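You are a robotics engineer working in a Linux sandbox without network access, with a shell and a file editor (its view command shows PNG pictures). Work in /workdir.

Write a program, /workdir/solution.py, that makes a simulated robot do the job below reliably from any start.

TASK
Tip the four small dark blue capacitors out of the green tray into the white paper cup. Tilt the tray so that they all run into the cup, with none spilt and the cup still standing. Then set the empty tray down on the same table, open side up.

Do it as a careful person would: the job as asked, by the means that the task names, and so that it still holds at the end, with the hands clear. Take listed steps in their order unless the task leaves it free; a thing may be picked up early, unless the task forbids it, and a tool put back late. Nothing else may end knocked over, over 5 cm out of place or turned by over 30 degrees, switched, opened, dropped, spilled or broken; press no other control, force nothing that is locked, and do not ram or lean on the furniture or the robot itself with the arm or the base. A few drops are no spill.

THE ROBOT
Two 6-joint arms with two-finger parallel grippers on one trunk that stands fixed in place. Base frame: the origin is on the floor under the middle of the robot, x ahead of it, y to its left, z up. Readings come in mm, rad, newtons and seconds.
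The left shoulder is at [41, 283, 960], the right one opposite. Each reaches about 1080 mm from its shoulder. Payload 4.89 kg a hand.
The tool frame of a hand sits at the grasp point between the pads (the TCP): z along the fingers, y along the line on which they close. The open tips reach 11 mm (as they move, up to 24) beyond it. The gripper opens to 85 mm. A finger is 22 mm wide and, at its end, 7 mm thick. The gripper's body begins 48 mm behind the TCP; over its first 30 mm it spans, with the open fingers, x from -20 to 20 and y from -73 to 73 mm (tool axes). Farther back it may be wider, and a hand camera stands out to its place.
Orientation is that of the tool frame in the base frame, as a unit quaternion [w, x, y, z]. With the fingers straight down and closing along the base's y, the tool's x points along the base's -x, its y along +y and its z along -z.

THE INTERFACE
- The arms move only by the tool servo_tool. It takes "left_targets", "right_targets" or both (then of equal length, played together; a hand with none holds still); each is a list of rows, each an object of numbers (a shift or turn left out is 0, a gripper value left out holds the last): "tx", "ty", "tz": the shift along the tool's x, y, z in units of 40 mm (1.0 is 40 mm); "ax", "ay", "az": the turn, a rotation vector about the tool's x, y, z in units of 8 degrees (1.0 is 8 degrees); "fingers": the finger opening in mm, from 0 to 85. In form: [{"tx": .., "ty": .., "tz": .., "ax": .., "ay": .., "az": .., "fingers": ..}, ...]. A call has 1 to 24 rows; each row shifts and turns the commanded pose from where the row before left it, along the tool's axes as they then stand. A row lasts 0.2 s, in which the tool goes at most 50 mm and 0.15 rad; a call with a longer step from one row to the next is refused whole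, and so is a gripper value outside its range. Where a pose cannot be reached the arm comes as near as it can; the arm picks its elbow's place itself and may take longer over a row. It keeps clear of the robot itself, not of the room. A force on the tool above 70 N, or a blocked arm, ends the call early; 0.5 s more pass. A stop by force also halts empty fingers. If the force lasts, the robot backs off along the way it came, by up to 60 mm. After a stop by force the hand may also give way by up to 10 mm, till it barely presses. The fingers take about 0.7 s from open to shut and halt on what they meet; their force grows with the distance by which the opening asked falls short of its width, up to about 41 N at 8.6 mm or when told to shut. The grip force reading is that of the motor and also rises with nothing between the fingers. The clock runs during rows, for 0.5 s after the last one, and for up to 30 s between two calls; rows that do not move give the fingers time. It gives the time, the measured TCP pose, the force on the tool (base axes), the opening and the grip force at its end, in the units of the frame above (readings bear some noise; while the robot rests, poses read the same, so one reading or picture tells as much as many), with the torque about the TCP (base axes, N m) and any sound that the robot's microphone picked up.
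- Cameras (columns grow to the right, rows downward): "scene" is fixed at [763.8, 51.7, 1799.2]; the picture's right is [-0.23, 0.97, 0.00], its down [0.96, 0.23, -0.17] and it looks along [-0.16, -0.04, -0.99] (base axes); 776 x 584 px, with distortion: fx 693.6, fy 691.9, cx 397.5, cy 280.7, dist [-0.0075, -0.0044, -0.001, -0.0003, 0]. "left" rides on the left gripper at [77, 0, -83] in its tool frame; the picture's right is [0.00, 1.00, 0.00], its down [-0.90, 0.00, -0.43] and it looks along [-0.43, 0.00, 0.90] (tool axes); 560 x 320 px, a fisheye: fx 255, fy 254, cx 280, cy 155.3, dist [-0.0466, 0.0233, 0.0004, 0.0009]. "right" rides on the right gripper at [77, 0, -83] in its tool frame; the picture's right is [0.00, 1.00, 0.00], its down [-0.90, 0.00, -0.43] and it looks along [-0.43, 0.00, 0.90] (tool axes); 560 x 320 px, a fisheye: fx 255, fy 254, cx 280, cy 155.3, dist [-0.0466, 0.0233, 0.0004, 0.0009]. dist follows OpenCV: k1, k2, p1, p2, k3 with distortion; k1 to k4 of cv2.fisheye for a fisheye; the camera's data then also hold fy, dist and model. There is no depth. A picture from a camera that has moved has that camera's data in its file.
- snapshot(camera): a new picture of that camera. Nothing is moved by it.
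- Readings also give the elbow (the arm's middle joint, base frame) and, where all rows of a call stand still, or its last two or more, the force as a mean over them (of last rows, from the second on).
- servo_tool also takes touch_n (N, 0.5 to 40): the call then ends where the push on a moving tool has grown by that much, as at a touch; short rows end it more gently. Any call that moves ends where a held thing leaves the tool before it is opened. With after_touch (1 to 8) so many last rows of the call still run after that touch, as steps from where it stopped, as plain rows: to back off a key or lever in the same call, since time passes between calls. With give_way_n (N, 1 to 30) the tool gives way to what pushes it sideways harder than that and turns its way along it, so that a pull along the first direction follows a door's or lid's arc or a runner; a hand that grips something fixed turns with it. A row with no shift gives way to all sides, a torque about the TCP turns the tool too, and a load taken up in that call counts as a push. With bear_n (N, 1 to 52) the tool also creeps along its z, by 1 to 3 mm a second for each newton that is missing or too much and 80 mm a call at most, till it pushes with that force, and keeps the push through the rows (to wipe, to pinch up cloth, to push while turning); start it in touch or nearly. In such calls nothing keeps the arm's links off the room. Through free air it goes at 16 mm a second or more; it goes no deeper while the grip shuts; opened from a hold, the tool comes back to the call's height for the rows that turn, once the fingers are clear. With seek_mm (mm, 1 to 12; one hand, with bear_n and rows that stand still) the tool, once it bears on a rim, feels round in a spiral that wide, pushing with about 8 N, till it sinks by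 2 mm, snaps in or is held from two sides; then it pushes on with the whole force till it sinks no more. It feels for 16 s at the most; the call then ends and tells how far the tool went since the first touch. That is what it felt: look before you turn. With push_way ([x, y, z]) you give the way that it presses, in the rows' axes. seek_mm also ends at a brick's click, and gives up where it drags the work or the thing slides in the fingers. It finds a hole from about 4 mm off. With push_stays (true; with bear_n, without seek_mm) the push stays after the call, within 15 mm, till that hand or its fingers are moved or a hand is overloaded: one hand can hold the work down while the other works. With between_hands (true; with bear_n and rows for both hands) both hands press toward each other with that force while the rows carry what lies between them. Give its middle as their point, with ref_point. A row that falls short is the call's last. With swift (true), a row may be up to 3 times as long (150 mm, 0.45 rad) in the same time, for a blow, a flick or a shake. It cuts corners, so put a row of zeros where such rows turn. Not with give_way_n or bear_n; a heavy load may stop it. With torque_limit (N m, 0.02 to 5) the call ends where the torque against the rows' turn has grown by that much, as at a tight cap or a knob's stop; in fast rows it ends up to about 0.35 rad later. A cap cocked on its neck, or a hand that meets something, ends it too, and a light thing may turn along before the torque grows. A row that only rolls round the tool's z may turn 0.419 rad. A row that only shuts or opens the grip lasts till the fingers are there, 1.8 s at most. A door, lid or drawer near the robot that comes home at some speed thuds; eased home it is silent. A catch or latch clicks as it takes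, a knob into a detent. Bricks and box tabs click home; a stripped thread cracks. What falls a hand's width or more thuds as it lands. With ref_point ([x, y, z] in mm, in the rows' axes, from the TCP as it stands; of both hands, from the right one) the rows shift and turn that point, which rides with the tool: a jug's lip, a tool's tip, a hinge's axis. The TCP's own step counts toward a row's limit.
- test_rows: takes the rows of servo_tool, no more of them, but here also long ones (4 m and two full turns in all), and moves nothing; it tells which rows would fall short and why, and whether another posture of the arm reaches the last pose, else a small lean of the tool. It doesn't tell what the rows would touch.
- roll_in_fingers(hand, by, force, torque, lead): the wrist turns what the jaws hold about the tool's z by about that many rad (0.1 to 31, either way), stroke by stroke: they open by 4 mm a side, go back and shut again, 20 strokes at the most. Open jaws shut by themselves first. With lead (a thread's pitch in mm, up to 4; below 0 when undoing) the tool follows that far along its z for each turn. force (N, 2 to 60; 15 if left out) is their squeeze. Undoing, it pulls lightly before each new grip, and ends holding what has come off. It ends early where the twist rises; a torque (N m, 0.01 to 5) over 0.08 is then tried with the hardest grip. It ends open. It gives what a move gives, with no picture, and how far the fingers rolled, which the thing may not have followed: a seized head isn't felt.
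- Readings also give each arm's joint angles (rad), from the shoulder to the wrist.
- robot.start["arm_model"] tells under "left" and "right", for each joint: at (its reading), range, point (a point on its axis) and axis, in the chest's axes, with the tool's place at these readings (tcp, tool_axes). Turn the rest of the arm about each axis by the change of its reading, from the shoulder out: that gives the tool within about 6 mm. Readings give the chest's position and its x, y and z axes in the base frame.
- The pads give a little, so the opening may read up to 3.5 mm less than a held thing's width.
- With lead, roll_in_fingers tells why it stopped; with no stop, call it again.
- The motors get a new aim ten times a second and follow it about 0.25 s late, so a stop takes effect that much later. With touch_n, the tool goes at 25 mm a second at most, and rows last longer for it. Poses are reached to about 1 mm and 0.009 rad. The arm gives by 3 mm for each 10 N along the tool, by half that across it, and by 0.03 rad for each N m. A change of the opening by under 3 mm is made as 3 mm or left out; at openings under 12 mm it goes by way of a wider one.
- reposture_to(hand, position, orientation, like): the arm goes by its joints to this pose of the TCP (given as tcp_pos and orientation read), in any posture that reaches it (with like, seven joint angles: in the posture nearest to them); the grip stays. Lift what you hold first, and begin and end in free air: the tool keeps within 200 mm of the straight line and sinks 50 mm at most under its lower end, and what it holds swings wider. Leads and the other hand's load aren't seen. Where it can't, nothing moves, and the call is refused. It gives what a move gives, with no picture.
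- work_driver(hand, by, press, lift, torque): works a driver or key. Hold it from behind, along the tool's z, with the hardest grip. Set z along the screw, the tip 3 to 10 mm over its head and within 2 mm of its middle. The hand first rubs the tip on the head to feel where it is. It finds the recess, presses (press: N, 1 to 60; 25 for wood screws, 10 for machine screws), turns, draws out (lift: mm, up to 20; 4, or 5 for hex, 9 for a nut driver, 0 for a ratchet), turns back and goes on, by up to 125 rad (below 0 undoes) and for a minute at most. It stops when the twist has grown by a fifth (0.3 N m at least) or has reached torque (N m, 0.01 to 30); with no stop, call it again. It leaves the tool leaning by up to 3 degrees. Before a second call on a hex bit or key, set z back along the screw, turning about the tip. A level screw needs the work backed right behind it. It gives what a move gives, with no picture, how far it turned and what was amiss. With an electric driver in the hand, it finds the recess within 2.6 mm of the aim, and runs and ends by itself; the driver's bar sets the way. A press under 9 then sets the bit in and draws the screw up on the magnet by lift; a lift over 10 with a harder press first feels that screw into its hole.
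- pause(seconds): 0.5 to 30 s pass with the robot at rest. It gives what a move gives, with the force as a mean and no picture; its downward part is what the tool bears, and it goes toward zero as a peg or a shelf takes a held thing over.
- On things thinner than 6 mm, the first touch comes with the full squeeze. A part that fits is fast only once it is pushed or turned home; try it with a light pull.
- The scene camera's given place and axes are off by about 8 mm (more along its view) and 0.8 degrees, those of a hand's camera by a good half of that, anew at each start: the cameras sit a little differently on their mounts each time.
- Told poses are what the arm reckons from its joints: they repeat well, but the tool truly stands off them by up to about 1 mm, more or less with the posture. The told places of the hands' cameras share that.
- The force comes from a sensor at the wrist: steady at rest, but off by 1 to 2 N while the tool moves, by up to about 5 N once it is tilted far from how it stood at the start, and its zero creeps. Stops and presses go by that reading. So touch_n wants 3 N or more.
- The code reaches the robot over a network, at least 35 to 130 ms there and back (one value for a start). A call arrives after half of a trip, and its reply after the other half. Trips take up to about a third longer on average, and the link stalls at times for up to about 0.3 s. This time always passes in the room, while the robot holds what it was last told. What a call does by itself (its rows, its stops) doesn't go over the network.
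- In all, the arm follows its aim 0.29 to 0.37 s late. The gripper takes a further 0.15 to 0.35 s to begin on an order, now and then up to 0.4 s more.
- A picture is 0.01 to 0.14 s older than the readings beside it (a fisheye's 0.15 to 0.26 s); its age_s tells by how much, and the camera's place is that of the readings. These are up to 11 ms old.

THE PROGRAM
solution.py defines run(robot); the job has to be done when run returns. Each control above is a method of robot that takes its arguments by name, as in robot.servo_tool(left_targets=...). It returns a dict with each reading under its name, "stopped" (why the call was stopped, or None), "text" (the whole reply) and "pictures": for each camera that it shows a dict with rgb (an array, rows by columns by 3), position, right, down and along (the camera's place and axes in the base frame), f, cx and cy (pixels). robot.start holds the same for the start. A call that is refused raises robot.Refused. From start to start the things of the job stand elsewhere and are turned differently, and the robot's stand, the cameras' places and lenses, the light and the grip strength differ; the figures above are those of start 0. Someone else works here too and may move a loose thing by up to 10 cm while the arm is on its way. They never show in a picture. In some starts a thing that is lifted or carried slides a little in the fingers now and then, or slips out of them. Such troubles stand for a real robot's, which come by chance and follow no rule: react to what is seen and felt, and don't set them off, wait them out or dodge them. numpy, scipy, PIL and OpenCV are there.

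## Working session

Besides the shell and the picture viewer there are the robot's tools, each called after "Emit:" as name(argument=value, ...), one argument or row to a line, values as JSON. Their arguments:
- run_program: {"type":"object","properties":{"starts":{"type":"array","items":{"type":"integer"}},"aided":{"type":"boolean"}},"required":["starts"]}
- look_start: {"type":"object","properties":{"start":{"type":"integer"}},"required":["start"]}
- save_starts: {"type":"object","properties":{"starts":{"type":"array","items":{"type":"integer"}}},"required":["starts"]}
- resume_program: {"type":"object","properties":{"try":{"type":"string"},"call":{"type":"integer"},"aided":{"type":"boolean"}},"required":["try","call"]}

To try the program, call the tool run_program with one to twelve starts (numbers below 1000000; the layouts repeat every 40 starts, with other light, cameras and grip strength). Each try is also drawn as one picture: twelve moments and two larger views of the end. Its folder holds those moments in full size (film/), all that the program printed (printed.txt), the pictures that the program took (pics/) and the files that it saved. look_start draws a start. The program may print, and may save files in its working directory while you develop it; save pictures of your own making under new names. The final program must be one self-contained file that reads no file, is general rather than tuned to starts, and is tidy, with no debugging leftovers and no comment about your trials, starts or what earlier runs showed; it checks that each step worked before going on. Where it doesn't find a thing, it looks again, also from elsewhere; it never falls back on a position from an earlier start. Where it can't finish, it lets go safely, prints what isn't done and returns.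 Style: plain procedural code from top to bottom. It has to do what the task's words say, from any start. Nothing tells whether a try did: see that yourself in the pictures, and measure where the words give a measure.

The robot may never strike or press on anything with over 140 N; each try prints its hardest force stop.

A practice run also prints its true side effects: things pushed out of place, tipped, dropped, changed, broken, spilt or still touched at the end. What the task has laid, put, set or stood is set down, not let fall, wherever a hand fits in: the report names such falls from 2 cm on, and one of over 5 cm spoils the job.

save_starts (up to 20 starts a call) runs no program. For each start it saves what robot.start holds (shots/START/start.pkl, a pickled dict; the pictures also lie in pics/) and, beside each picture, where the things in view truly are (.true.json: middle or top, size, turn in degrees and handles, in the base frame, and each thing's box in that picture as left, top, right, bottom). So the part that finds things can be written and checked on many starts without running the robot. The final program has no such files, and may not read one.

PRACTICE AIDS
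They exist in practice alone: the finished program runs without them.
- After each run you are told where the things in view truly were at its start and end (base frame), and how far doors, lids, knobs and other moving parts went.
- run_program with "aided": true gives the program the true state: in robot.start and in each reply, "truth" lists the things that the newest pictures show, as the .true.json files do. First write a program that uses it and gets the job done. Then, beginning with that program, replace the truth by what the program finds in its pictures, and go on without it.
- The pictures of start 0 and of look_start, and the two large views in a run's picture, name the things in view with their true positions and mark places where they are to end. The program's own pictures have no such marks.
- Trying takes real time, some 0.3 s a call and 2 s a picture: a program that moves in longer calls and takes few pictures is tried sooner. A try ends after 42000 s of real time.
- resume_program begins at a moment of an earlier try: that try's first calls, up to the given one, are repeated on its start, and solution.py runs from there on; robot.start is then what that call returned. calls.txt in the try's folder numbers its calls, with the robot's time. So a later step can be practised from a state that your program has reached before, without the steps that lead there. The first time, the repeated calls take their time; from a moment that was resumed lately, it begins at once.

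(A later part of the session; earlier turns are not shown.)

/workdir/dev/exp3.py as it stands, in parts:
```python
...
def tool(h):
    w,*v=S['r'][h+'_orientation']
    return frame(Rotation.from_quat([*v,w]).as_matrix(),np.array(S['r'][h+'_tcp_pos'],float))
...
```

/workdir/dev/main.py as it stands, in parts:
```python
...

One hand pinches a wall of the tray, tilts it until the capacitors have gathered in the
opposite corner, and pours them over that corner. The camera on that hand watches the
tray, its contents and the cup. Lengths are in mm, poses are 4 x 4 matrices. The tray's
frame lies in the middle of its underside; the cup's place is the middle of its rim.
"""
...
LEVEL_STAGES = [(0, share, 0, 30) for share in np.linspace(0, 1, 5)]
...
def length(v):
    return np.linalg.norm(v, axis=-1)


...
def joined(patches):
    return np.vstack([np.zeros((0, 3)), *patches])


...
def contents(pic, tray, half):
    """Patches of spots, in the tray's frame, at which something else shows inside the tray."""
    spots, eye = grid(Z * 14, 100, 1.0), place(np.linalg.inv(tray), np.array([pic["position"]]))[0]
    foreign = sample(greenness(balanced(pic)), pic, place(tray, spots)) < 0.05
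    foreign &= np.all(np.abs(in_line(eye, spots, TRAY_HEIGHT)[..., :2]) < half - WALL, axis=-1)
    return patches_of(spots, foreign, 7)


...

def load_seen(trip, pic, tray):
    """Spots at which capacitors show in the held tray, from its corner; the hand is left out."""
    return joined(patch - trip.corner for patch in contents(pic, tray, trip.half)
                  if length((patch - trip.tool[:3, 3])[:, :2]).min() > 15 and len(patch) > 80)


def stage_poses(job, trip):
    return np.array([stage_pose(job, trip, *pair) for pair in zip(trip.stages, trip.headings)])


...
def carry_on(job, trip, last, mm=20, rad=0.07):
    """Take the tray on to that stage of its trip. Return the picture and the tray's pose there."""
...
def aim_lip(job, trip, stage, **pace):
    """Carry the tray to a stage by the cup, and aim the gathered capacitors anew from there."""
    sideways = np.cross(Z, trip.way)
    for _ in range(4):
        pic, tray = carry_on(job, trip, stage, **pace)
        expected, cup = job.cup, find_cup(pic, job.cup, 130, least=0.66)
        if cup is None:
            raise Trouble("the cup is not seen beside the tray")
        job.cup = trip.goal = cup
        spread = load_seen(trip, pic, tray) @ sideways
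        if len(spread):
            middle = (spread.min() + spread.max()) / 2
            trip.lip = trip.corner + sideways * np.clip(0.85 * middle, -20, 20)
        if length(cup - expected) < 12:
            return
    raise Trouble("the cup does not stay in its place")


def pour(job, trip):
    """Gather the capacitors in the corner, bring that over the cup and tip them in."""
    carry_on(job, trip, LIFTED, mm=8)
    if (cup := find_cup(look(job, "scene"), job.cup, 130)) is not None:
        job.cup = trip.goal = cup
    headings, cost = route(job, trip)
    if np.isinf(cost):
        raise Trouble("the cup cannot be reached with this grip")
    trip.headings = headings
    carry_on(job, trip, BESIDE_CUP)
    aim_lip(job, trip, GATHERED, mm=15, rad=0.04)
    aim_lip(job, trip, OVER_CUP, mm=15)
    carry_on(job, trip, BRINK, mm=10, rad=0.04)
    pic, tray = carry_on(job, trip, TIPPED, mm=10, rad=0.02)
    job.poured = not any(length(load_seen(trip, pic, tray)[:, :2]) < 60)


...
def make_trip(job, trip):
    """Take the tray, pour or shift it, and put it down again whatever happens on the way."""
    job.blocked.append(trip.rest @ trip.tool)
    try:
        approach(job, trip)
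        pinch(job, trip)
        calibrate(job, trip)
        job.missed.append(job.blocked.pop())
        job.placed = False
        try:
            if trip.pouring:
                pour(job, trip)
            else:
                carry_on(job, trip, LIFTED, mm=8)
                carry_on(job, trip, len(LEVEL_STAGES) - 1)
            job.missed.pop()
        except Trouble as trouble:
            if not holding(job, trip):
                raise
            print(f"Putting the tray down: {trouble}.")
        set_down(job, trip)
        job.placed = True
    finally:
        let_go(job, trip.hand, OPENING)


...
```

View /workdir/dev/m.png

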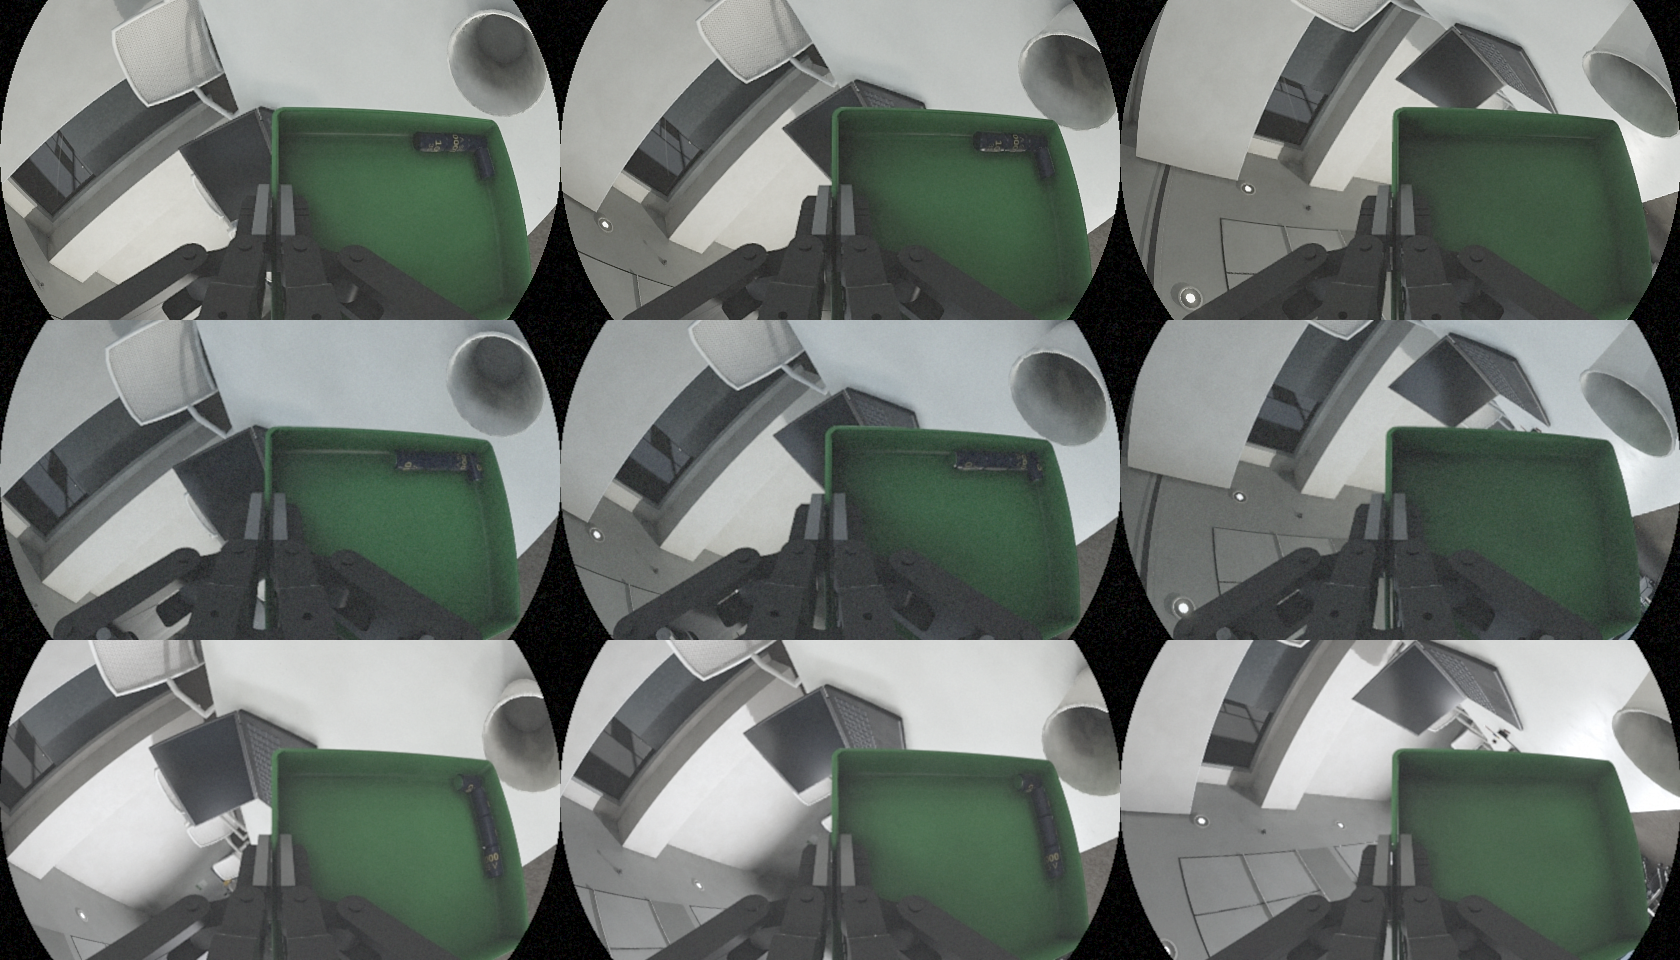

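```bash
cd /workdir/dev && python3 - <<'E'
s=open('main.py').read()
old=s[s.index('def load_seen'):s.index('def stage_poses')]
new='''def load_seen(trip, pic, tray, reach):
    """Spots at which capacitors show in the held tray, from its corner and within reach of it."""
    spots = joined(patch - trip.corner for patch in contents(pic, tray, trip.half)
                   if length((patch - trip.tool[:3, 3])[:, :2]).min() > 15 and len(patch) > 80)
    return spots[length(spots[:, :2]) < reach]


'''
s=s.replace(old,new)
s=s.replace("spread = load_seen(trip, pic, tray) @ sideways","spread = load_seen(trip, pic, tray, 100) @ sideways")
s=s.replace("job.poured = not any(length(load_seen(trip, pic, tray)[:, :2]) < 60)","job.poured = len(load_seen(trip, pic, tray, 60)) == 0")
s=s.replace("""                carry_on(job, trip, len(LEVEL_STAGES) - 1)
            job.missed.pop()""","""                carry_on(job, trip, len(LEVEL_STAGES) - 1)
            job.missed.clear()""")
s=s.replace('''One hand pinches a wall of the tray, tilts it until the capacitors have gathered in the
opposite corner, and pours them over that corner. The camera on that hand watches the
tray, its contents and the cup. Lengths are in mm, poses are 4 x 4 matrices. The tray's
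frame lies in the middle of its underside; the cup's place is the middle of its rim.''','''One hand pinches a wall of the tray and carries it level to the cup. There it tilts it until
the capacitors have gathered in the opposite corner, and pours them over that corner. The
camera on that hand watches the tray, its contents and the cup. Lengths are in mm, poses are
4 x 4 matrices. The tray's frame lies in the middle of its underside; the cup's place is the
middle of its rim.''')
s=s.replace('''"""Gather the capacitors in the corner, bring that over the cup and tip them in."""''','''"""Carry the tray to the cup, gather the capacitors in its corner and tip them in."""''')
open('main.py','w').write(s)
E
diff main_v1.py main.py; awk 'length>100' main.py; cd .. && cat dev/main.py dev/wrap.py > solution.py
```

```text
3,6c3,7
< One hand pinches a wall of the tray, tilts it until the capacitors have gathered in the
< opposite corner, and pours them over that corner. The camera on that hand watches the
< tray, its contents and the cup. Lengths are in mm, poses are 4 x 4 matrices. The tray's
< frame lies in the middle of its underside; the cup's place is the middle of its rim.
---
> One hand pinches a wall of the tray and carries it level to the cup. There it tilts it until
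> the capacitors have gathered in the opposite corner, and pours them over that corner. The
> camera on that hand watches the tray, its contents and the cup. Lengths are in mm, poses are
> 4 x 4 matrices. The tray's frame lies in the middle of its underside; the cup's place is the
> middle of its rim.
32,35c33,37
< POUR_STAGES = ([(tilt, 0, 0, 20) for tilt in (0, 15, 30)] + [(30, 0, 0, 50), (30, 0, 0, 80)]
<                + [(30, share, 45, CUP_HEIGHT + 15) for share in (0.1, 0.4, 0.7, 1)]
<                + [(tilt, 1, 18, CUP_HEIGHT + 11) for tilt in (36, 48, 60, 72, 84, 100, 113, 126)])
< LIFTED, GATHERED, BEFORE_CUP, OVER_CUP, BRINK, TIPPED = 0, 2, 8, 13, 14, 16
---
> POUR_STAGES = ([(0, 0, 0, height) for height in (20, 50, 80)]
>                + [(0, share, 45, CUP_HEIGHT + 15) for share in (0.1, 0.4, 0.7, 1)]
>                + [(tilt, 1, 45, CUP_HEIGHT + 15) for tilt in (15, 30)]
>                + [(tilt, 1, 24, CUP_HEIGHT + 11) for tilt in (36, 48, 60, 72, 84, 100, 113, 126)])
> LIFTED, BESIDE_CUP, GATHERED, OVER_CUP, BRINK, TIPPED = 0, 6, 8, 13, 14, 16
463,464c465,467
<         failures = sum(apart(rest @ tool, missed) < 20 for missed in job.missed)
<         trip.cost = cost + abs(offset) / 10 + 1.5 * failures + 20 * crowded
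---
>         missed, blocked = (sum(apart(rest @ tool, grip) < 20 for grip in grips)
>                            for grips in (job.missed, job.blocked))
>         trip.cost = cost + abs(offset) / 10 + 1.5 * missed + 10 * blocked + 20 * crowded
705,708c708,712
< def load_seen(trip, pic, tray):
<     """Spots at which capacitors show in the held tray, from its corner; the hand is left out."""
<     return joined(patch - trip.corner for patch in contents(pic, tray, trip.half)
<                   if length((patch - trip.tool[:3, 3])[:, :2]).min() > 15 and len(patch) > 80)
---
> def load_seen(trip, pic, tray, reach):
>     """Spots at which capacitors show in the held tray, from its corner and within reach of it."""
>     spots = joined(patch - trip.corner for patch in contents(pic, tray, trip.half)
>                    if length((patch - trip.tool[:3, 3])[:, :2]).min() > 15 and len(patch) > 80)
>     return spots[length(spots[:, :2]) < reach]
747c751
<         spread = load_seen(trip, pic, tray) @ sideways
---
>         spread = load_seen(trip, pic, tray, 100) @ sideways
750c754
<             trip.lip = trip.corner + sideways * np.clip(0.6 * middle, -12, 12)
---
>             trip.lip = trip.corner + sideways * np.clip(0.85 * middle, -20, 20)
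757c761
<     """Gather the capacitors in the corner, bring that over the cup and tip them in."""
---
>     """Carry the tray to the cup, gather the capacitors in its corner and tip them in."""
765,766c769,770
<     carry_on(job, trip, GATHERED, mm=15, rad=0.04)
<     aim_lip(job, trip, BEFORE_CUP)
---
>     carry_on(job, trip, BESIDE_CUP)
>     aim_lip(job, trip, GATHERED, mm=15, rad=0.04)
770c774
<     job.poured = not any(length(load_seen(trip, pic, tray)[:, :2]) < 60)
---
>     job.poured = len(load_seen(trip, pic, tray, 60)) == 0
791c795
<     job.missed.append(trip.rest @ trip.tool)
---
>     job.blocked.append(trip.rest @ trip.tool)
795a800
>         job.missed.append(job.blocked.pop())
803c808
<             job.missed.pop()
---
>             job.missed.clear()
857c862
<                           tray=None, cup=None, home=None, strays=[], missed=[],
---
>                           tray=None, cup=None, home=None, strays=[], missed=[], blocked=[],
```

Emit:
run_program(
  starts=[100,101,102,103,104,105,106,107,108,109,204,178],
)

```text
start 100: the program ran to its end; ended at 71 s after 39 calls; force stops 0; side effects: none; picture: runs/025_start100/film.png
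truly, at the start (base frame, mm): print tray middle [710.0, 20.0, 755.0], turned -90.0 degrees; paper cup middle [729.0, -201.0, 786.0], turned 177.0 degrees; capacitor middle [710.0, 0.0, 755.0], turned 180.0 degrees; capacitor middle [710.0, 40.0, 755.0], turned 180.0 degrees; capacitor middle [730.0, 20.0, 755.0], turned 180.0 degrees; capacitor middle [690.0, 20.0, 755.0], turned 180.0 degrees; third wall-side table top top [945.0, 434.0, 740.0], turned -89.0 degrees
truly, at the end (base frame, mm): print tray middle [708.0, 17.0, 755.0], turned -90.0 degrees; paper cup middle [728.0, -206.0, 786.0], turned 178.0 degrees; capacitor middle [717.0, -212.0, 752.0], turned 115.0 degrees; capacitor middle [736.0, -197.0, 752.0], turned 145.0 degrees; capacitor middle [731.0, -220.0, 752.0], turned -68.0 degrees; capacitor middle [718.0, -194.0, 752.0], turned 130.0 degrees; third wall-side table top top [945.0, 434.0, 740.0], turned -89.0 degrees
Done.

start 101: the program ran to its end; ended at 65 s after 37 calls; force stops 0; side effects: none; picture: runs/025_start101/film.png
truly, at the start (base frame, mm): print tray middle [760.0, 170.0, 755.0], turned -90.0 degrees; paper cup middle [779.0, -51.0, 786.0], turned 177.0 degrees; capacitor middle [760.0, 150.0, 755.0], turned 180.0 degrees; capacitor middle [760.0, 190.0, 755.0], turned 180.0 degrees; capacitor middle [780.0, 170.0, 755.0], turned 180.0 degrees; capacitor middle [740.0, 170.0, 755.0], turned 180.0 degrees; third wall-side table top top [995.0, 584.0, 740.0], turned -89.0 degrees
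truly, at the end (base frame, mm): print tray middle [767.0, 170.0, 755.0], turned -90.0 degrees; paper cup middle [776.0, -50.0, 786.0], turned 178.0 degrees; capacitor middle [766.0, -64.0, 779.0], turned 57.0 degrees; capacitor middle [789.0, -49.0, 752.0], turned 106.0 degrees; capacitor middle [764.0, -47.0, 752.0], turned 62.0 degrees; third wall-side table top top [995.0, 584.0, 740.0], turned -89.0 degrees
truly, parts that move: laptop lid turns from 0 (shut) to 135 (open) degrees: 108 at the start, 108 to 108 on the way, 108 at the end
Done.

start 102: the program ran to its end; ended at 73 s after 37 calls; force stops 0; side effects: none; picture: runs/025_start102/film.png
truly, at the start (base frame, mm): print tray middle [860.0, 120.0, 755.0], turned -90.0 degrees; paper cup middle [879.0, -101.0, 786.0], turned 177.0 degrees; capacitor middle [860.0, 100.0, 755.0], turned 180.0 degrees; capacitor middle [860.0, 140.0, 755.0], turned 180.0 degrees; capacitor middle [880.0, 120.0, 755.0], turned 180.0 degrees; capacitor middle [840.0, 120.0, 755.0], turned 180.0 degrees; third wall-side table top top [1095.0, 533.0, 740.0], turned -89.0 degrees
truly, at the end (base frame, mm): print tray middle [865.0, 125.0, 755.0], turned -90.0 degrees; paper cup middle [877.0, -101.0, 786.0], turned 178.0 degrees; capacitor middle [863.0, -97.0, 774.0], turned -174.0 degrees; capacitor middle [878.0, -108.0, 752.0], turned 65.0 degrees; capacitor middle [888.0, -99.0, 757.0], turned -20.0 degrees; third wall-side table top top [1095.0, 533.0, 740.0], turned -89.0 degrees
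Done.

start 103: the program ran to its end; ended at 65 s after 37 calls; force stops 0; side effects: none; picture: runs/025_start103/film.png
truly, at the start (base frame, mm): print tray middle [760.0, 120.0, 755.0], turned -90.0 degrees; paper cup middle [779.0, -101.0, 786.0], turned 177.0 degrees; capacitor middle [760.0, 100.0, 755.0], turned 180.0 degrees; capacitor middle [760.0, 140.0, 755.0], turned 180.0 degrees; capacitor middle [780.0, 120.0, 755.0], turned 180.0 degrees; capacitor middle [740.0, 120.0, 755.0], turned 180.0 degrees; third wall-side table top top [995.0, 534.0, 740.0], turned -89.0 degrees
truly, at the end (base frame, mm): print tray middle [760.0, 118.0, 755.0], turned -90.0 degrees; paper cup middle [778.0, -107.0, 786.0], turned 175.0 degrees; capacitor middle [788.0, -94.0, 756.0], turned 36.0 degrees; capacitor middle [794.0, -112.0, 757.0], turned -97.0 degrees; capacitor middle [763.0, -116.0, 757.0], turned -118.0 degrees; capacitor middle [767.0, -97.0, 752.0], turned -35.0 degrees; third wall-side table top top [995.0, 534.0, 740.0], turned -89.0 degrees
Done.

start 104: the program ran to its end; ended at 96 s after 56 calls; force stops 0; side effects: none; picture: runs/025_start104/film.png
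truly, at the start (base frame, mm): print tray middle [710.0, 70.0, 755.0], turned -90.0 degrees; paper cup middle [729.0, -150.0, 786.0], turned 177.0 degrees; capacitor middle [710.0, 50.0, 755.0], turned -180.0 degrees; capacitor middle [710.0, 90.0, 755.0], turned -180.0 degrees; capacitor middle [730.0, 70.0, 755.0], turned -180.0 degrees; capacitor middle [690.0, 70.0, 755.0], turned -180.0 degrees; third wall-side table top top [945.0, 484.0, 740.0], turned -89.0 degrees
truly, at the end (base frame, mm): print tray middle [719.0, 71.0, 755.0], turned -91.0 degrees; paper cup middle [721.0, -158.0, 786.0], turned 178.0 degrees; capacitor middle [705.0, -158.0, 757.0], turned 16.0 degrees; capacitor middle [719.0, -143.0, 752.0], turned 102.0 degrees; capacitor middle [731.0, -171.0, 752.0], turned 130.0 degrees; capacitor middle [727.0, -154.0, 752.0], turned -76.0 degrees; third wall-side table top top [945.0, 484.0, 740.0], turned -89.0 degrees
truly, parts that move: laptop lid turns from 0 (shut) to 135 (open) degrees: 108 at the start, 108 to 108 on the way, 108 at the end
Putting the tray down: the tray has slid too far in the fingers.
Done.

start 105: the program ran to its end; ended at 70 s after 37 calls; force stops 0; side effects: none; picture: runs/025_start105/film.png
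truly, at the start (base frame, mm): print tray middle [710.0, 20.0, 755.0], turned -90.0 degrees; paper cup middle [729.0, -200.0, 786.0], turned 177.0 degrees; capacitor middle [710.0, 0.0, 755.0], turned -180.0 degrees; capacitor middle [710.0, 40.0, 755.0], turned -180.0 degrees; capacitor middle [730.0, 20.0, 755.0], turned -180.0 degrees; capacitor middle [690.0, 20.0, 755.0], turned -180.0 degrees; third wall-side table top top [945.0, 434.0, 740.0], turned -89.0 degrees
truly, at the end (base frame, mm): print tray middle [711.0, 15.0, 755.0], turned -90.0 degrees; paper cup middle [727.0, -205.0, 786.0], turned 168.0 degrees; capacitor middle [723.0, -197.0, 757.0], turned 147.0 degrees; capacitor middle [736.0, -198.0, 752.0], turned 162.0 degrees; capacitor middle [716.0, -218.0, 757.0], turned 103.0 degrees; capacitor middle [711.0, -206.0, 757.0], turned 119.0 degrees; third wall-side table top top [945.0, 434.0, 740.0], turned -89.0 degrees
Done.

start 106: the program ran to its end; ended at 69 s after 37 calls; force stops 0; side effects: none; picture: runs/025_start106/film.png
truly, at the start (base frame, mm): print tray middle [710.0, 20.0, 755.0], turned -90.0 degrees; paper cup middle [729.0, -201.0, 786.0], turned 177.0 degrees; capacitor middle [710.0, 0.0, 755.0], turned 180.0 degrees; capacitor middle [710.0, 40.0, 755.0], turned 180.0 degrees; capacitor middle [730.0, 20.0, 755.0], turned 180.0 degrees; capacitor middle [690.0, 20.0, 755.0], turned 180.0 degrees; third wall-side table top top [945.0, 434.0, 740.0], turned -89.0 degrees
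truly, at the end (base frame, mm): print tray middle [710.0, 21.0, 755.0], turned -90.0 degrees; paper cup middle [730.0, -206.0, 786.0], turned -179.0 degrees; capacitor middle [718.0, -217.0, 757.0], turned 118.0 degrees; capacitor middle [726.0, -194.0, 752.0], turned 172.0 degrees; capacitor middle [743.0, -202.0, 757.0], turned 18.0 degrees; capacitor middle [733.0, -222.0, 757.0], turned -74.0 degrees; third wall-side table top top [945.0, 434.0, 740.0], turned -89.0 degrees
Done.

start 107: the program ran to its end; ended at 70 s after 37 calls; force stops 0; side effects: none; picture: runs/025_start107/film.png
truly, at the start (base frame, mm): print tray middle [710.0, 20.0, 755.0], turned -90.0 degrees; paper cup middle [729.0, -200.0, 786.0], turned 177.0 degrees; capacitor middle [710.0, 0.0, 755.0], turned -180.0 degrees; capacitor middle [710.0, 40.0, 755.0], turned -180.0 degrees; capacitor middle [730.0, 20.0, 755.0], turned -180.0 degrees; capacitor middle [690.0, 20.0, 755.0], turned -180.0 degrees; third wall-side table top top [945.0, 434.0, 740.0], turned -89.0 degrees
truly, at the end (base frame, mm): print tray middle [708.0, 17.0, 755.0], turned -90.0 degrees; paper cup middle [728.0, -205.0, 786.0], turned 172.0 degrees; capacitor middle [731.0, -195.0, 757.0], turned 109.0 degrees; capacitor middle [741.0, -216.0, 757.0], turned -153.0 degrees; capacitor middle [727.0, -210.0, 757.0], turned 171.0 degrees; capacitor middle [714.0, -212.0, 752.0], turned -153.0 degrees; third wall-side table top top [945.0, 434.0, 740.0], turned -89.0 degrees
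Done.

start 108: the program ran to its end; ended at 68 s after 37 calls; force stops 0; side effects: none; picture: runs/025_start108/film.png
truly, at the start (base frame, mm): print tray middle [860.0, 120.0, 755.0], turned -90.0 degrees; paper cup middle [879.0, -101.0, 786.0], turned 177.0 degrees; capacitor middle [860.0, 100.0, 755.0], turned 180.0 degrees; capacitor middle [860.0, 140.0, 755.0], turned 180.0 degrees; capacitor middle [880.0, 120.0, 755.0], turned 180.0 degrees; capacitor middle [840.0, 120.0, 755.0], turned 180.0 degrees; third wall-side table top top [1095.0, 533.0, 740.0], turned -89.0 degrees
truly, at the end (base frame, mm): print tray middle [861.0, 114.0, 755.0], turned -90.0 degrees; paper cup middle [870.0, -103.0, 786.0], turned 178.0 degrees; capacitor middle [869.0, -107.0, 752.0], turned 148.0 degrees; capacitor middle [858.0, -101.0, 752.0], turned -31.0 degrees; capacitor middle [876.0, -120.0, 757.0], turned -49.0 degrees; capacitor middle [852.0, -99.0, 769.0], turned 25.0 degrees; third wall-side table top top [1095.0, 533.0, 740.0], turned -89.0 degrees
Done.

start 109: the program ran to its end; ended at 96 s after 56 calls; force stops 0; side effects: none; picture: runs/025_start109/film.png
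truly, at the start (base frame, mm): print tray middle [810.0, 170.0, 755.0], turned -90.0 degrees; paper cup middle [829.0, -51.0, 786.0], turned 177.0 degrees; capacitor middle [810.0, 150.0, 755.0], turned 180.0 degrees; capacitor middle [810.0, 190.0, 755.0], turned 180.0 degrees; capacitor middle [830.0, 170.0, 755.0], turned 180.0 degrees; capacitor middle [790.0, 170.0, 755.0], turned 180.0 degrees; third wall-side table top top [1045.0, 584.0, 740.0], turned -89.0 degrees
truly, at the end (base frame, mm): print tray middle [813.0, 172.0, 755.0], turned -90.0 degrees; paper cup middle [827.0, -52.0, 786.0], turned 177.0 degrees; capacitor middle [830.0, -67.0, 752.0], turned 108.0 degrees; capacitor middle [819.0, -52.0, 757.0], turned 139.0 degrees; capacitor middle [836.0, -44.0, 752.0], turned -91.0 degrees; capacitor middle [818.0, -39.0, 757.0], turned 138.0 degrees; third wall-side table top top [1045.0, 584.0, 740.0], turned -89.0 degrees
truly, parts that move: laptop lid turns from 0 (shut) to 135 (open) degrees: 108 at the start, 108 to 108 on the way, 108 at the end
Looking again: the tray has left the fingers.
Done.

start 204: the program ran to its end; ended at 71 s after 38 calls; force stops 0; side effects: none; picture: runs/025_start204/film.png
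truly, at the start (base frame, mm): print tray middle [860.0, 120.0, 755.0], turned -90.0 degrees; paper cup middle [879.0, -101.0, 786.0], turned 177.0 degrees; capacitor middle [860.0, 100.0, 755.0], turned 180.0 degrees; capacitor middle [860.0, 140.0, 755.0], turned 180.0 degrees; capacitor middle [880.0, 120.0, 755.0], turned 180.0 degrees; capacitor middle [840.0, 120.0, 755.0], turned 180.0 degrees; third wall-side table top top [1095.0, 533.0, 740.0], turned -89.0 degrees
truly, at the end (base frame, mm): print tray middle [858.0, 121.0, 755.0], turned -90.0 degrees; paper cup middle [869.0, -106.0, 786.0], turned 170.0 degrees; capacitor middle [874.0, -122.0, 757.0], turned 13.0 degrees; capacitor middle [857.0, -96.0, 757.0], turned 146.0 degrees; capacitor middle [881.0, -103.0, 753.0], turned -84.0 degrees; capacitor middle [853.0, -112.0, 757.0], turned -120.0 degrees; third wall-side table top top [1095.0, 533.0, 740.0], turned -89.0 degrees
Done.

start 178: the program ran to its end; ended at 64 s after 37 calls; force stops 0; side effects: none; picture: runs/025_start178/film.png
truly, at the start (base frame, mm): print tray middle [760.0, 20.0, 755.0], turned -90.0 degrees; paper cup middle [779.0, -200.0, 786.0], turned 177.0 degrees; capacitor middle [760.0, 0.0, 755.0], turned -180.0 degrees; capacitor middle [760.0, 40.0, 755.0], turned -180.0 degrees; capacitor middle [780.0, 20.0, 755.0], turned -180.0 degrees; capacitor middle [740.0, 20.0, 755.0], turned -180.0 degrees; third wall-side table top top [995.0, 434.0, 740.0], turned -89.0 degrees
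truly, at the end (base frame, mm): print tray middle [761.0, 21.0, 755.0], turned -90.0 degrees; paper cup middle [776.0, -204.0, 786.0], turned 174.0 degrees; capacitor middle [775.0, -221.0, 758.0], turned 154.0 degrees; capacitor middle [788.0, -208.0, 752.0], turned 134.0 degrees; capacitor middle [764.0, -204.0, 752.0], turned 63.0 degrees; capacitor middle [781.0, -193.0, 752.0], turned 154.0 degrees; third wall-side table top top [995.0, 434.0, 740.0], turned -89.0 degrees
Done.
```

```bash
cd /workdir && ls && ls runs | tail -20 && wc -l dev/main.py solution.py
```

```text
dev
pics
runs
shots
solution.py
start0
024_start62
024_start63
024_start64
024_start65
024_start66
024_start67
024_start68
024_start69
025_start100
025_start101
025_start102
025_start103
025_start104
025_start105
025_start106
025_start107
025_start108
025_start109
025_start178
025_start204
  882 dev/main.py
  932 solution.py
 1814 total
```

```bash
cd /workdir && sed -n 1,450p dev/main.py
```

```text
"""Tip the capacitors out of the green tray into the paper cup, then set the tray down.

One hand pinches a wall of the tray and carries it level to the cup. There it tilts it until
the capacitors have gathered in the opposite corner, and pours them over that corner. The
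camera on that hand watches the tray, its contents and the cup. Lengths are in mm, poses are
4 x 4 matrices. The tray's frame lies in the middle of its underside; the cup's place is the
middle of its rim.
"""
from itertools import product
from types import SimpleNamespace

import cv2
import numpy as np
from scipy.optimize import least_squares
from scipy.spatial import ConvexHull
from scipy.spatial.transform import Rotation

X, Y, Z = np.eye(3)
HANDS = {"left": 1, "right": -1}
FIXED_JOINT = 2

TRAY_HALF, TRAY_HEIGHT, WALL, FLOOR = np.array([80.0, 65.0]), 30.0, 3.0, 4.0
CUP_RADIUS, CUP_HEIGHT = 38.0, 92.0

TIP_LENGTH, TIP_HALF_WIDTH = 24.0, 11.0
LEAN, PINCH_HEIGHT, OPENING = np.radians(50), 30.0, 32.0
TIP_CLEARANCE = 2.5
HOVER = 180.0
ATTEMPTS = 20

# A stage of a trip: the tray's tilt in degrees, the share of the way to the goal, how far
# it stays behind the goal, and the height of its lowest point over the table.
POUR_STAGES = ([(0, 0, 0, height) for height in (20, 50, 80)]
               + [(0, share, 45, CUP_HEIGHT + 15) for share in (0.1, 0.4, 0.7, 1)]
               + [(tilt, 1, 45, CUP_HEIGHT + 15) for tilt in (15, 30)]
               + [(tilt, 1, 24, CUP_HEIGHT + 11) for tilt in (36, 48, 60, 72, 84, 100, 113, 126)])
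LIFTED, BESIDE_CUP, GATHERED, OVER_CUP, BRINK, TIPPED = 0, 6, 8, 13, 14, 16
LEVEL_STAGES = [(0, share, 0, 30) for share in np.linspace(0, 1, 5)]


class Trouble(Exception):
    """A step did not work out."""


# ---------------------------------------------------------------- geometry

def dot(a, b):
    return (a * b).sum(-1)


def length(v):
    return np.linalg.norm(v, axis=-1)


def unit(v):
    return v / np.maximum(length(v), 1e-9)[..., None]


def joined(patches):
    return np.vstack([np.zeros((0, 3)), *patches])


def wrap(radians):
    return (radians + np.pi) % (2 * np.pi) - np.pi


def angle(a, b, axis):
    """The turn about the axis that takes a to b."""
    return np.arctan2(dot(np.cross(a, b), axis), dot(a, b) - dot(a, axis) * dot(b, axis))


def turn(vector):
    return Rotation.from_rotvec(vector).as_matrix()


def frame(rotation=np.eye(3), position=np.zeros(3)):
    pose = np.zeros(np.broadcast_shapes(rotation.shape[:-2], np.shape(position)[:-1]) + (4, 4))
    pose[..., :3, :3], pose[..., :3, 3], pose[..., 3, 3] = rotation, position, 1
    return pose


def place(pose, points):
    return points @ np.swapaxes(pose[..., :3, :3], -1, -2) + pose[..., None, :3, 3]


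def raised(pose, height):
    return frame(position=Z * height) @ pose


def spin_between(a, b):
    """The rotation vector, in the axes of pose a, that turns it to pose b."""
    return Rotation.from_matrix(a[:3, :3].T @ b[:3, :3]).as_rotvec()


def apart(a, b):
    """How far two poses differ, a turn counting as the arc that it makes at 100 mm."""
    return np.hypot(length(a[:3, 3] - b[:3, 3]), 100 * length(spin_between(a, b)))


def heading_of(pose):
    return np.arctan2(pose[1, 0], pose[0, 0])


def leaning_tool(lean, position):
    """A tool with its camera on top, leaning from straight down toward x."""
    return frame(turn(-Y * lean) @ np.diag([1.0, -1.0, -1.0]), position)


def ring(count):
    angles = np.arange(count) * 2 * np.pi / count
    return np.c_[np.cos(angles), np.sin(angles), np.zeros(count)]


def grid(centre, reach, pitch):
    steps = np.arange(-reach, reach + pitch / 2, pitch)
    return centre + steps[:, None, None] * X + steps[None, :, None] * Y


def in_line(eye, points, height):
    """Where the lines of sight from the eye to the points pass that height."""
    return eye + (points - eye) * (height - eye[2]) / (points[..., 2:] - eye[2])


def tray_corners(half):
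    """Points round the tray's rounded corners, at its foot and at its rim."""
    bend = 5.0
    centres = np.array([[1, 1], [-1, 1], [-1, -1], [1, -1]]) * (half - bend)
    return np.array([[*(centre + bend * ring(12)[(3 * quarter + i) % 12, :2]), z]
                     for quarter, centre in enumerate(centres) for i in range(4)
                     for z in (0, TRAY_HEIGHT)])


# ---------------------------------------------------------------- pictures

def camera_axes(pic):
    return np.array([pic["right"], pic["down"], pic["along"]])


def is_fisheye(pic):
    return pic.get("model") == "fisheye"


def pixels_of(pic, points):
    local, k = (points - pic["position"]) @ camera_axes(pic).T, pic["dist"]
    if is_fisheye(pic):
        off = np.arctan2(length(local[..., :2]), local[..., 2])
        flat = unit(local[..., :2]) * (off * np.polyval([*k[::-1], 1], off ** 2))[..., None]
    else:
        flat, skew = local[..., :2] / np.maximum(local[..., 2:], 1), np.array([k[3], k[2]])
        square = np.minimum(dot(flat, flat), 1)[..., None]
        radial = np.polyval([k[4], k[1], k[0], 1], square)
        flat = flat * (radial + 2 * dot(flat, skew)[..., None]) + square * skew
    return flat * [pic["f"], pic["fy"]] + [pic["cx"], pic["cy"]]


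def rays_of(pic, pixels):
    matrix = np.array([[pic["f"], 0, pic["cx"]], [0, pic["fy"], pic["cy"]], [0, 0, 1]])
    lens = cv2.fisheye if is_fisheye(pic) else cv2
    flat = lens.undistortPoints(pixels.astype(float)[:, None], matrix, np.array(pic["dist"], float))
    return unit(np.c_[flat[:, 0], np.ones(len(flat))] @ camera_axes(pic))


def sample(image, pic, points):
    """What the image shows at a sheet of points; not a number outside the picture."""
    pixels = pixels_of(pic, points).astype(np.float32)
    return cv2.remap(image.astype(np.float32), pixels[..., 0], pixels[..., 1], cv2.INTER_LINEAR,
                     borderValue=np.nan)


def balanced(pic):
    """The picture, smoothed and freed of its colour cast."""
    rgb = cv2.GaussianBlur(pic["rgb"].astype(np.float32), (0, 0), 0.9) + 1
    lit = rgb[rgb.min(2) > min(10, rgb.min(2).mean() / 2)]
    return rgb * np.median(lit[:, 1:2] / lit, axis=0)


def greenness(rgb):
    return (rgb[..., 1] - np.maximum(rgb[..., 0], rgb[..., 2])) / np.maximum(rgb[..., 1], 25)


def green_mask(pic):
    rgb, box = balanced(pic), np.ones((5, 5))
    core = cv2.morphologyEx(np.uint8(greenness(rgb) > 0.14), cv2.MORPH_OPEN, np.ones((3, 3)))
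    excess = rgb[..., 1] - (rgb[..., 0] + rgb[..., 2]) / 2
    fringe = (cv2.dilate(core, box) > 0) & (excess > 0.5 * cv2.dilate(excess, box))
    return np.uint8(fringe | (cv2.erode(core, box) > 0))


def brightness(pic):
    """Log brightness; not a number where the picture is black or shows the tray."""
    grey = cv2.GaussianBlur(pic["rgb"].astype(np.float32).mean(2), (0, 0), 0.7)
    blind = cv2.dilate(np.uint8(grey < 6) | green_mask(pic), np.ones((5, 5)))
    return np.where(blind > 0, np.nan, np.log(grey + 5))


def outside_by(pic, rays, directions):
    """Pixels by which each ray passes outside the convex cone round the given directions."""
    ahead = unit(unit(directions).mean(0))
    right = unit(np.cross(pic["down"], ahead))
    flat = directions @ np.c_[right, np.cross(ahead, right)] / (directions @ ahead)[:, None]
    hull = directions[ConvexHull(flat).vertices]
    return (rays @ unit(np.cross(np.roll(hull, -1, 0), hull)).T).max(1) * pic["f"]


def green_outline(pic):
    """Rays along the outer edge of the largest green thing, which a finger may cut in two."""
    _, labels, stats, _ = cv2.connectedComponentsWithStats(green_mask(pic))
    areas = np.r_[0, stats[1:, cv2.CC_STAT_AREA]]
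    if areas.max() < 600:
        return None
    beside = labels[cv2.dilate(np.uint8(labels == areas.argmax()), np.ones((61, 61))) > 0]
    patches = np.isin(labels, beside[areas[beside] > 0.2 * areas.max()])
    contours, _ = cv2.findContours(np.uint8(patches), cv2.RETR_EXTERNAL, cv2.CHAIN_APPROX_NONE)
    edge = np.vstack(contours)[:, 0]
    rays = rays_of(pic, edge)
    framed = np.all((edge > 2) & (edge < np.array(labels.shape[::-1]) - 3), axis=1)
    right, down, along = camera_axes(pic) @ rays.T
    on_hand = is_fisheye(pic) & (down > 0.35 * along) & (np.abs(right) < 0.9 * along)
    rays = rays[framed & ~on_hand & (outside_by(pic, rays, rays) > -1.5)]
    return rays[::max(1, len(rays) // 150)] if len(rays) > 60 else None


def fit_tray(pic, guess, half, slack, pivot=np.zeros(3)):
    """The tray's pose from its outline, or None. Slack: its likely shifts and turns (degrees)."""
    rays, corners = green_outline(pic), tray_corners(half)
    if rays is None:
        return None

    def posed(change):
        rotation = turn(np.radians(change[3:]))
        return guess @ frame(rotation, change[:3] + pivot - rotation @ pivot)

    def misses(change):
        return outside_by(pic, rays, place(posed(change), corners) - pic["position"]) + 0.5

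    def residuals(change, soft):
        miss = misses(change)
        return np.r_[0.3 * miss / (1 + (miss / soft) ** 2) ** 0.25, change / slack]

    change = np.zeros(6)
    for soft in (5.0, 1.0):
        change = least_squares(residuals, change, args=(soft,), max_nfev=40).x
    miss = misses(change)
    return posed(change) if np.mean(np.abs(miss) < 1.5) > 0.65 and np.mean(miss > 2) < 0.1 else None


def find_tray(pic):
    """The pose of a tray that lies level in full view, or None. Its size tells its distance."""
    rays = green_outline(pic)
    if rays is None or rays[:, 2].max() > -0.3:
        return None
    middle, size, degrees = cv2.minAreaRect(np.float32(-500 * rays[:, :2] / rays[:, 2:]))
    if not 1.05 < max(size) / max(min(size), 1) < 1.45:
        return None
    rim = pic["position"] + np.array([*middle, -500]) * 2 * TRAY_HALF.sum() / sum(size)
    guess = frame(turn(Z * np.radians(degrees + 90 * (size[0] < size[1]))), rim - Z * TRAY_HEIGHT)
    return fit_tray(pic, guess, TRAY_HALF, [50, 50, 200, 0.5, 0.5, 20])


def fit_rim(pic, light, middle):
    """The middle of the circle of steepest brightening about a place, and how round that is."""
    ways, radii = ring(72), np.arange(CUP_RADIUS - 9, CUP_RADIUS + 7, 0.5)
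    rise = np.diff(sample(light, pic, middle + ways[:, None] * radii[:, None]), axis=1)
    clear = np.isfinite(rise).all(1)
    if clear.sum() < 30:
        return middle, 0
    edge = ways[clear, :2] * (radii[rise[clear].argmax(1), None] + 0.25)
    fit = least_squares(lambda c: np.r_[length(edge - c[:2]) - c[2], c[2] - CUP_RADIUS + 2],
                        [0, 0, CUP_RADIUS - 2], loss="cauchy")
    return middle + [*fit.x[:2], 0], np.mean(np.abs(fit.fun) < 2)


def find_cup(pic, near, reach, least=0.77):
    """The middle of a light rim round a darker hollow, level with near, or None."""
    light, pitch, border = brightness(pic), 1.5, 40
    spots = grid(near, reach + border * pitch, pitch)
    flat = sample(light, pic, spots)

    def around(offset):
        return np.roll(flat, -np.round(offset[:2] / pitch).astype(int), (0, 1))

    edged, hollow, seen = np.zeros((3,) + flat.shape, np.float32)
    for way in ring(24):
        rim = np.maximum(around(way * CUP_RADIUS), around(way * (CUP_RADIUS + 4)))
        step = rim - around(way * (CUP_RADIUS - 6))
        depth = around(way * (CUP_RADIUS + 9)) - around(way * 15)
        edged += np.nan_to_num(np.clip(step / 0.2, -1, 1))
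        hollow += np.nan_to_num(np.clip(depth / 0.3, -1, 1))
        seen += np.isfinite(step)
    inner = np.s_[border:-border, border:-border]
    score = np.where(seen >= 14, np.minimum(edged, 1.5 * hollow) / (seen + 3), 0)[inner]
    spots, found = spots[inner], []
    for _ in range(8):
        best = np.unravel_index(score.argmax(), score.shape)
        middle, roundness = fit_rim(pic, light, spots[best])
        found.append(((score[best] + roundness) / 2, middle))
        score[length(spots - spots[best]) < 5] = 0
    likeness, middle = max(found, key=lambda pair: pair[0])
    return middle if likeness > least else None


def patches_of(spots, chosen, grain):
    """The chosen spots of a sheet, in connected patches that are at least grain spots wide."""
    disc = cv2.getStructuringElement(cv2.MORPH_ELLIPSE, (grain, grain))
    cleaned = cv2.morphologyEx(np.uint8(chosen), cv2.MORPH_OPEN, disc)
    count, labels = cv2.connectedComponents(cleaned)
    return [spots[labels == label] for label in range(1, count)]


def contents(pic, tray, half):
    """Patches of spots, in the tray's frame, at which something else shows inside the tray."""
    spots, eye = grid(Z * 14, 100, 1.0), place(np.linalg.inv(tray), np.array([pic["position"]]))[0]
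    foreign = sample(greenness(balanced(pic)), pic, place(tray, spots)) < 0.05
    foreign &= np.all(np.abs(in_line(eye, spots, TRAY_HEIGHT)[..., :2]) < half - WALL, axis=-1)
    return patches_of(spots, foreign, 7)


def strays(pic, cup, near, reach, before=None):
    """Patches of spots on the table at which something small and dark lies, and did not before."""
    spots = grid(np.array([*near[:2], cup[2] - CUP_HEIGHT + 6]), reach, 1.5)
    light = sample(brightness(pic), pic, spots)
    ground = cv2.morphologyEx(np.nan_to_num(light), cv2.MORPH_CLOSE, np.ones((31, 31)))
    if before is not None:
        earlier = sample(brightness(before), pic, spots)
        ground = np.fmin(ground, earlier - np.nanmedian(earlier - light))
    outside_cup = length(in_line(pic["position"], spots, cup[2]) - cup) > CUP_RADIUS + 2
    return [patch for patch in patches_of(spots, (light < ground - 0.6) & outside_cup, 5)
            if len(patch) > 30 and np.ptp(patch, axis=0).max() < 60]


# ---------------------------------------------------------------- planning

def arm_model(start, hand):
    """The arm's six moving joints and its tool, in the base frame."""
    model = start["arm_model"][hand]
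    axes, origin = np.array(start["chest axes"]), np.array(start["chest position"])
    at, limits, point, axis = (np.delete(model[key], FIXED_JOINT, axis=0)
                               for key in ("at", "range", "point", "axis"))
    tool = frame((model["tool_axes"] @ axes).T, model["tcp"] @ axes + origin)
    return SimpleNamespace(at=at, limits=limits, tool=tool,
                           point=point @ axes + origin, axis=unit(axis @ axes))


def posture(arm, tools):
    """Joint angles (elbow up) for the tool poses, and balls that enclose forearm and hand."""
    point, axis, at = arm.point, arm.axis, arm.at
    x, _, z, tcp = np.moveaxis(tools[..., :3, :], -1, 0)
    x0, _, z0, tcp0 = arm.tool[:3].T
    hand_length = dot(tcp0 - point[4], z0)
    wrist0, wrist = tcp0 - hand_length * z0, tcp - hand_length * z
    out = (wrist - point[0]) * [1, 1, 0]
    sine = np.clip(dot(wrist0 - point[0], axis[1]) / length(out), -1, 1)[..., None]
    across = sine * unit(out) + np.sqrt(1 - sine ** 2) * np.cross(Z, unit(out))
    ahead, ahead0 = np.cross(across, Z), np.cross(axis[1], Z)
    fifth = unit(np.cross(across, z)) * np.sign(dot(np.cross(axis[1], z0), axis[4]))
    knuckle = wrist - fifth * dot(wrist0 - point[3], axis[4])
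    upper, fore = (np.hypot(dot(link, ahead0), link[2]) for link in np.diff(point[1:4], axis=0))
    far, high = dot(knuckle - point[0], ahead), knuckle[..., 2] - point[0, 2]
    cosine = (far ** 2 + high ** 2 - upper ** 2 - fore ** 2) / (2 * upper * fore)
    bend = np.arccos(np.clip(cosine, -1, 1))
    lift = np.arctan2(far, high) - np.arctan2(fore * np.sin(bend), upper + fore * np.cos(bend))
    pitch = angle(ahead, fifth, across) - angle(ahead0, axis[4], axis[1])
    joints = np.stack([
        at[0] + angle(axis[1], across, axis[0]), lift, bend,
        at[3] + lift - at[1] + bend - at[2] - pitch,
        at[4] + angle(across, z, fifth) - angle(axis[1], z0, axis[4]),
        at[5] + angle(fifth, x, z * dot(axis[5], z0)) - angle(axis[4], x0, axis[5])], -1)
    elbow = point[0] + upper * (np.sin(lift)[..., None] * ahead + np.cos(lift)[..., None] * Z)
    side = knuckle - across * dot(wrist0 - point[3], axis[1])
    centres = np.stack([(side + elbow) / 2, side, knuckle, wrist, tcp - 150 * z, tcp - 90 * z,
                        tcp + 77 * x - 83 * z], -2)
    middle = arm.limits.mean(1)
    return middle + wrap(joints - middle), centres, np.array([55, 65, 60, 55, 45, 45, 35])


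def cup_gap(points, cup):
    beside, above = length((points - cup)[..., :2]) - CUP_RADIUS, points[..., 2] - cup[2]
    return np.hypot(np.maximum(beside, 0), np.maximum(above, 0))


def penalty(*margins):
    """Nothing for margins above 1, rising as they shrink, and infinite once one is used up."""
    margins = np.stack(margins)
    return np.where(margins.min(0) > 0, (np.maximum(1 - margins, 0) ** 2).sum(0), np.inf)


def arm_strain(job, hand, tools):
    """The cost of these tool poses for the joints and for nearness to table and cup; the joints."""
    arm = job.arms[hand]
    joints, centres, radii = posture(arm, tools)
    room = np.minimum(joints - arm.limits[:, 0], arm.limits[:, 1] - joints).min(-1)
    gap = (np.minimum(centres[..., 2] - job.table, cup_gap(centres, job.cup)) - radii).min(-1)
    return penalty((room - 0.06) / 0.3, (joints[..., 2] - 0.25) / 0.65,
                   (np.sin(joints[..., 4]) - 0.25) / 0.45, (gap - 10) / 50), joints


def strain(job, trip, trays):
    """The same for holding the tray at these poses, with its own nearness to the cup."""
    foot = tray_corners(trip.half)[2::8]
    edges = np.linspace(foot, np.roll(foot, 1, 0), 6).reshape(-1, 3)
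    gap = cup_gap(place(trays, np.r_[edges, edges + Z * TRAY_HEIGHT]), job.cup).min(-1)
    cost, joints = arm_strain(job, trip.hand, trays @ trip.tool)
    return cost + penalty((gap - 2) / 8), joints


def stage_pose(job, trip, stage, heading):
    """The tray's pose at a stage of its trip, for one heading or for many."""
    tilt, share, back, height = stage
    swing = turn(np.multiply.outer(heading, Z))
    rotation = swing @ turn(np.cross(Z, trip.way) * np.radians(tilt))
    at_rest = trip.rest[:3, 3] - rotation @ Z * TRAY_HEIGHT / 2
    at_goal = trip.goal - back * swing @ trip.way - rotation @ trip.lip
    position = (1 - share) * at_rest + share * at_goal
    lowest = place(frame(rotation), tray_corners(trip.half))[..., 2].min(-1)
    position[..., 2] = job.table + height - lowest
    return frame(rotation, position)


def askew(job, turned_by=0.0):
    """The sine of the angle between the tray's heading and the one it had at first."""
    return np.sin(heading_of(job.tray) + turned_by - heading_of(job.home))


def route(job, trip):
    """The easiest run of the tray's headings through the stages of the trip, and its cost."""
    turns = np.radians(np.arange(0, 360, 7.5))
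    headings, swing = heading_of(trip.rest) + turns, np.abs(wrap(turns[:, None] - turns))
    total, last = strain(job, trip, np.stack([raised(trip.rest, h) for h in (HOVER, 50, 0)]))
    total, last, choices = np.where(turns == 0, total.sum(), np.inf), last[-1], []
    for index, stage in enumerate(trip.stages):
        if np.isinf(total.min()):
            return None, np.inf
        cost, joints = strain(job, trip, stage_pose(job, trip, stage, headings))
        step = np.abs(joints[:, None] - last).max(-1)
        limit = np.radians(1 if index == 0 else 16 if stage[0] > 85 else 31)
        effort = 0.3 * (step ** 2 + (swing / limit) ** 2)
        options = np.where((step < 1) & (swing < limit), total + effort, np.inf)
        choices.append(options.argmin(1))
        total, last = options.min(1) + cost, joints
    if not trip.pouring:
        total = total + 30 * askew(job, turns) ** 2
    picks = [total.argmin()]
    for choice in choices[:0:-1]:
        picks.append(choice[picks[-1]])
    return headings[picks[::-1]], total.min()


def cheapest(plans):
    possible = (plan for plan in plans if plan and plan.cost < np.inf)
    return min(possible, key=lambda plan: plan.cost, default=None)
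```

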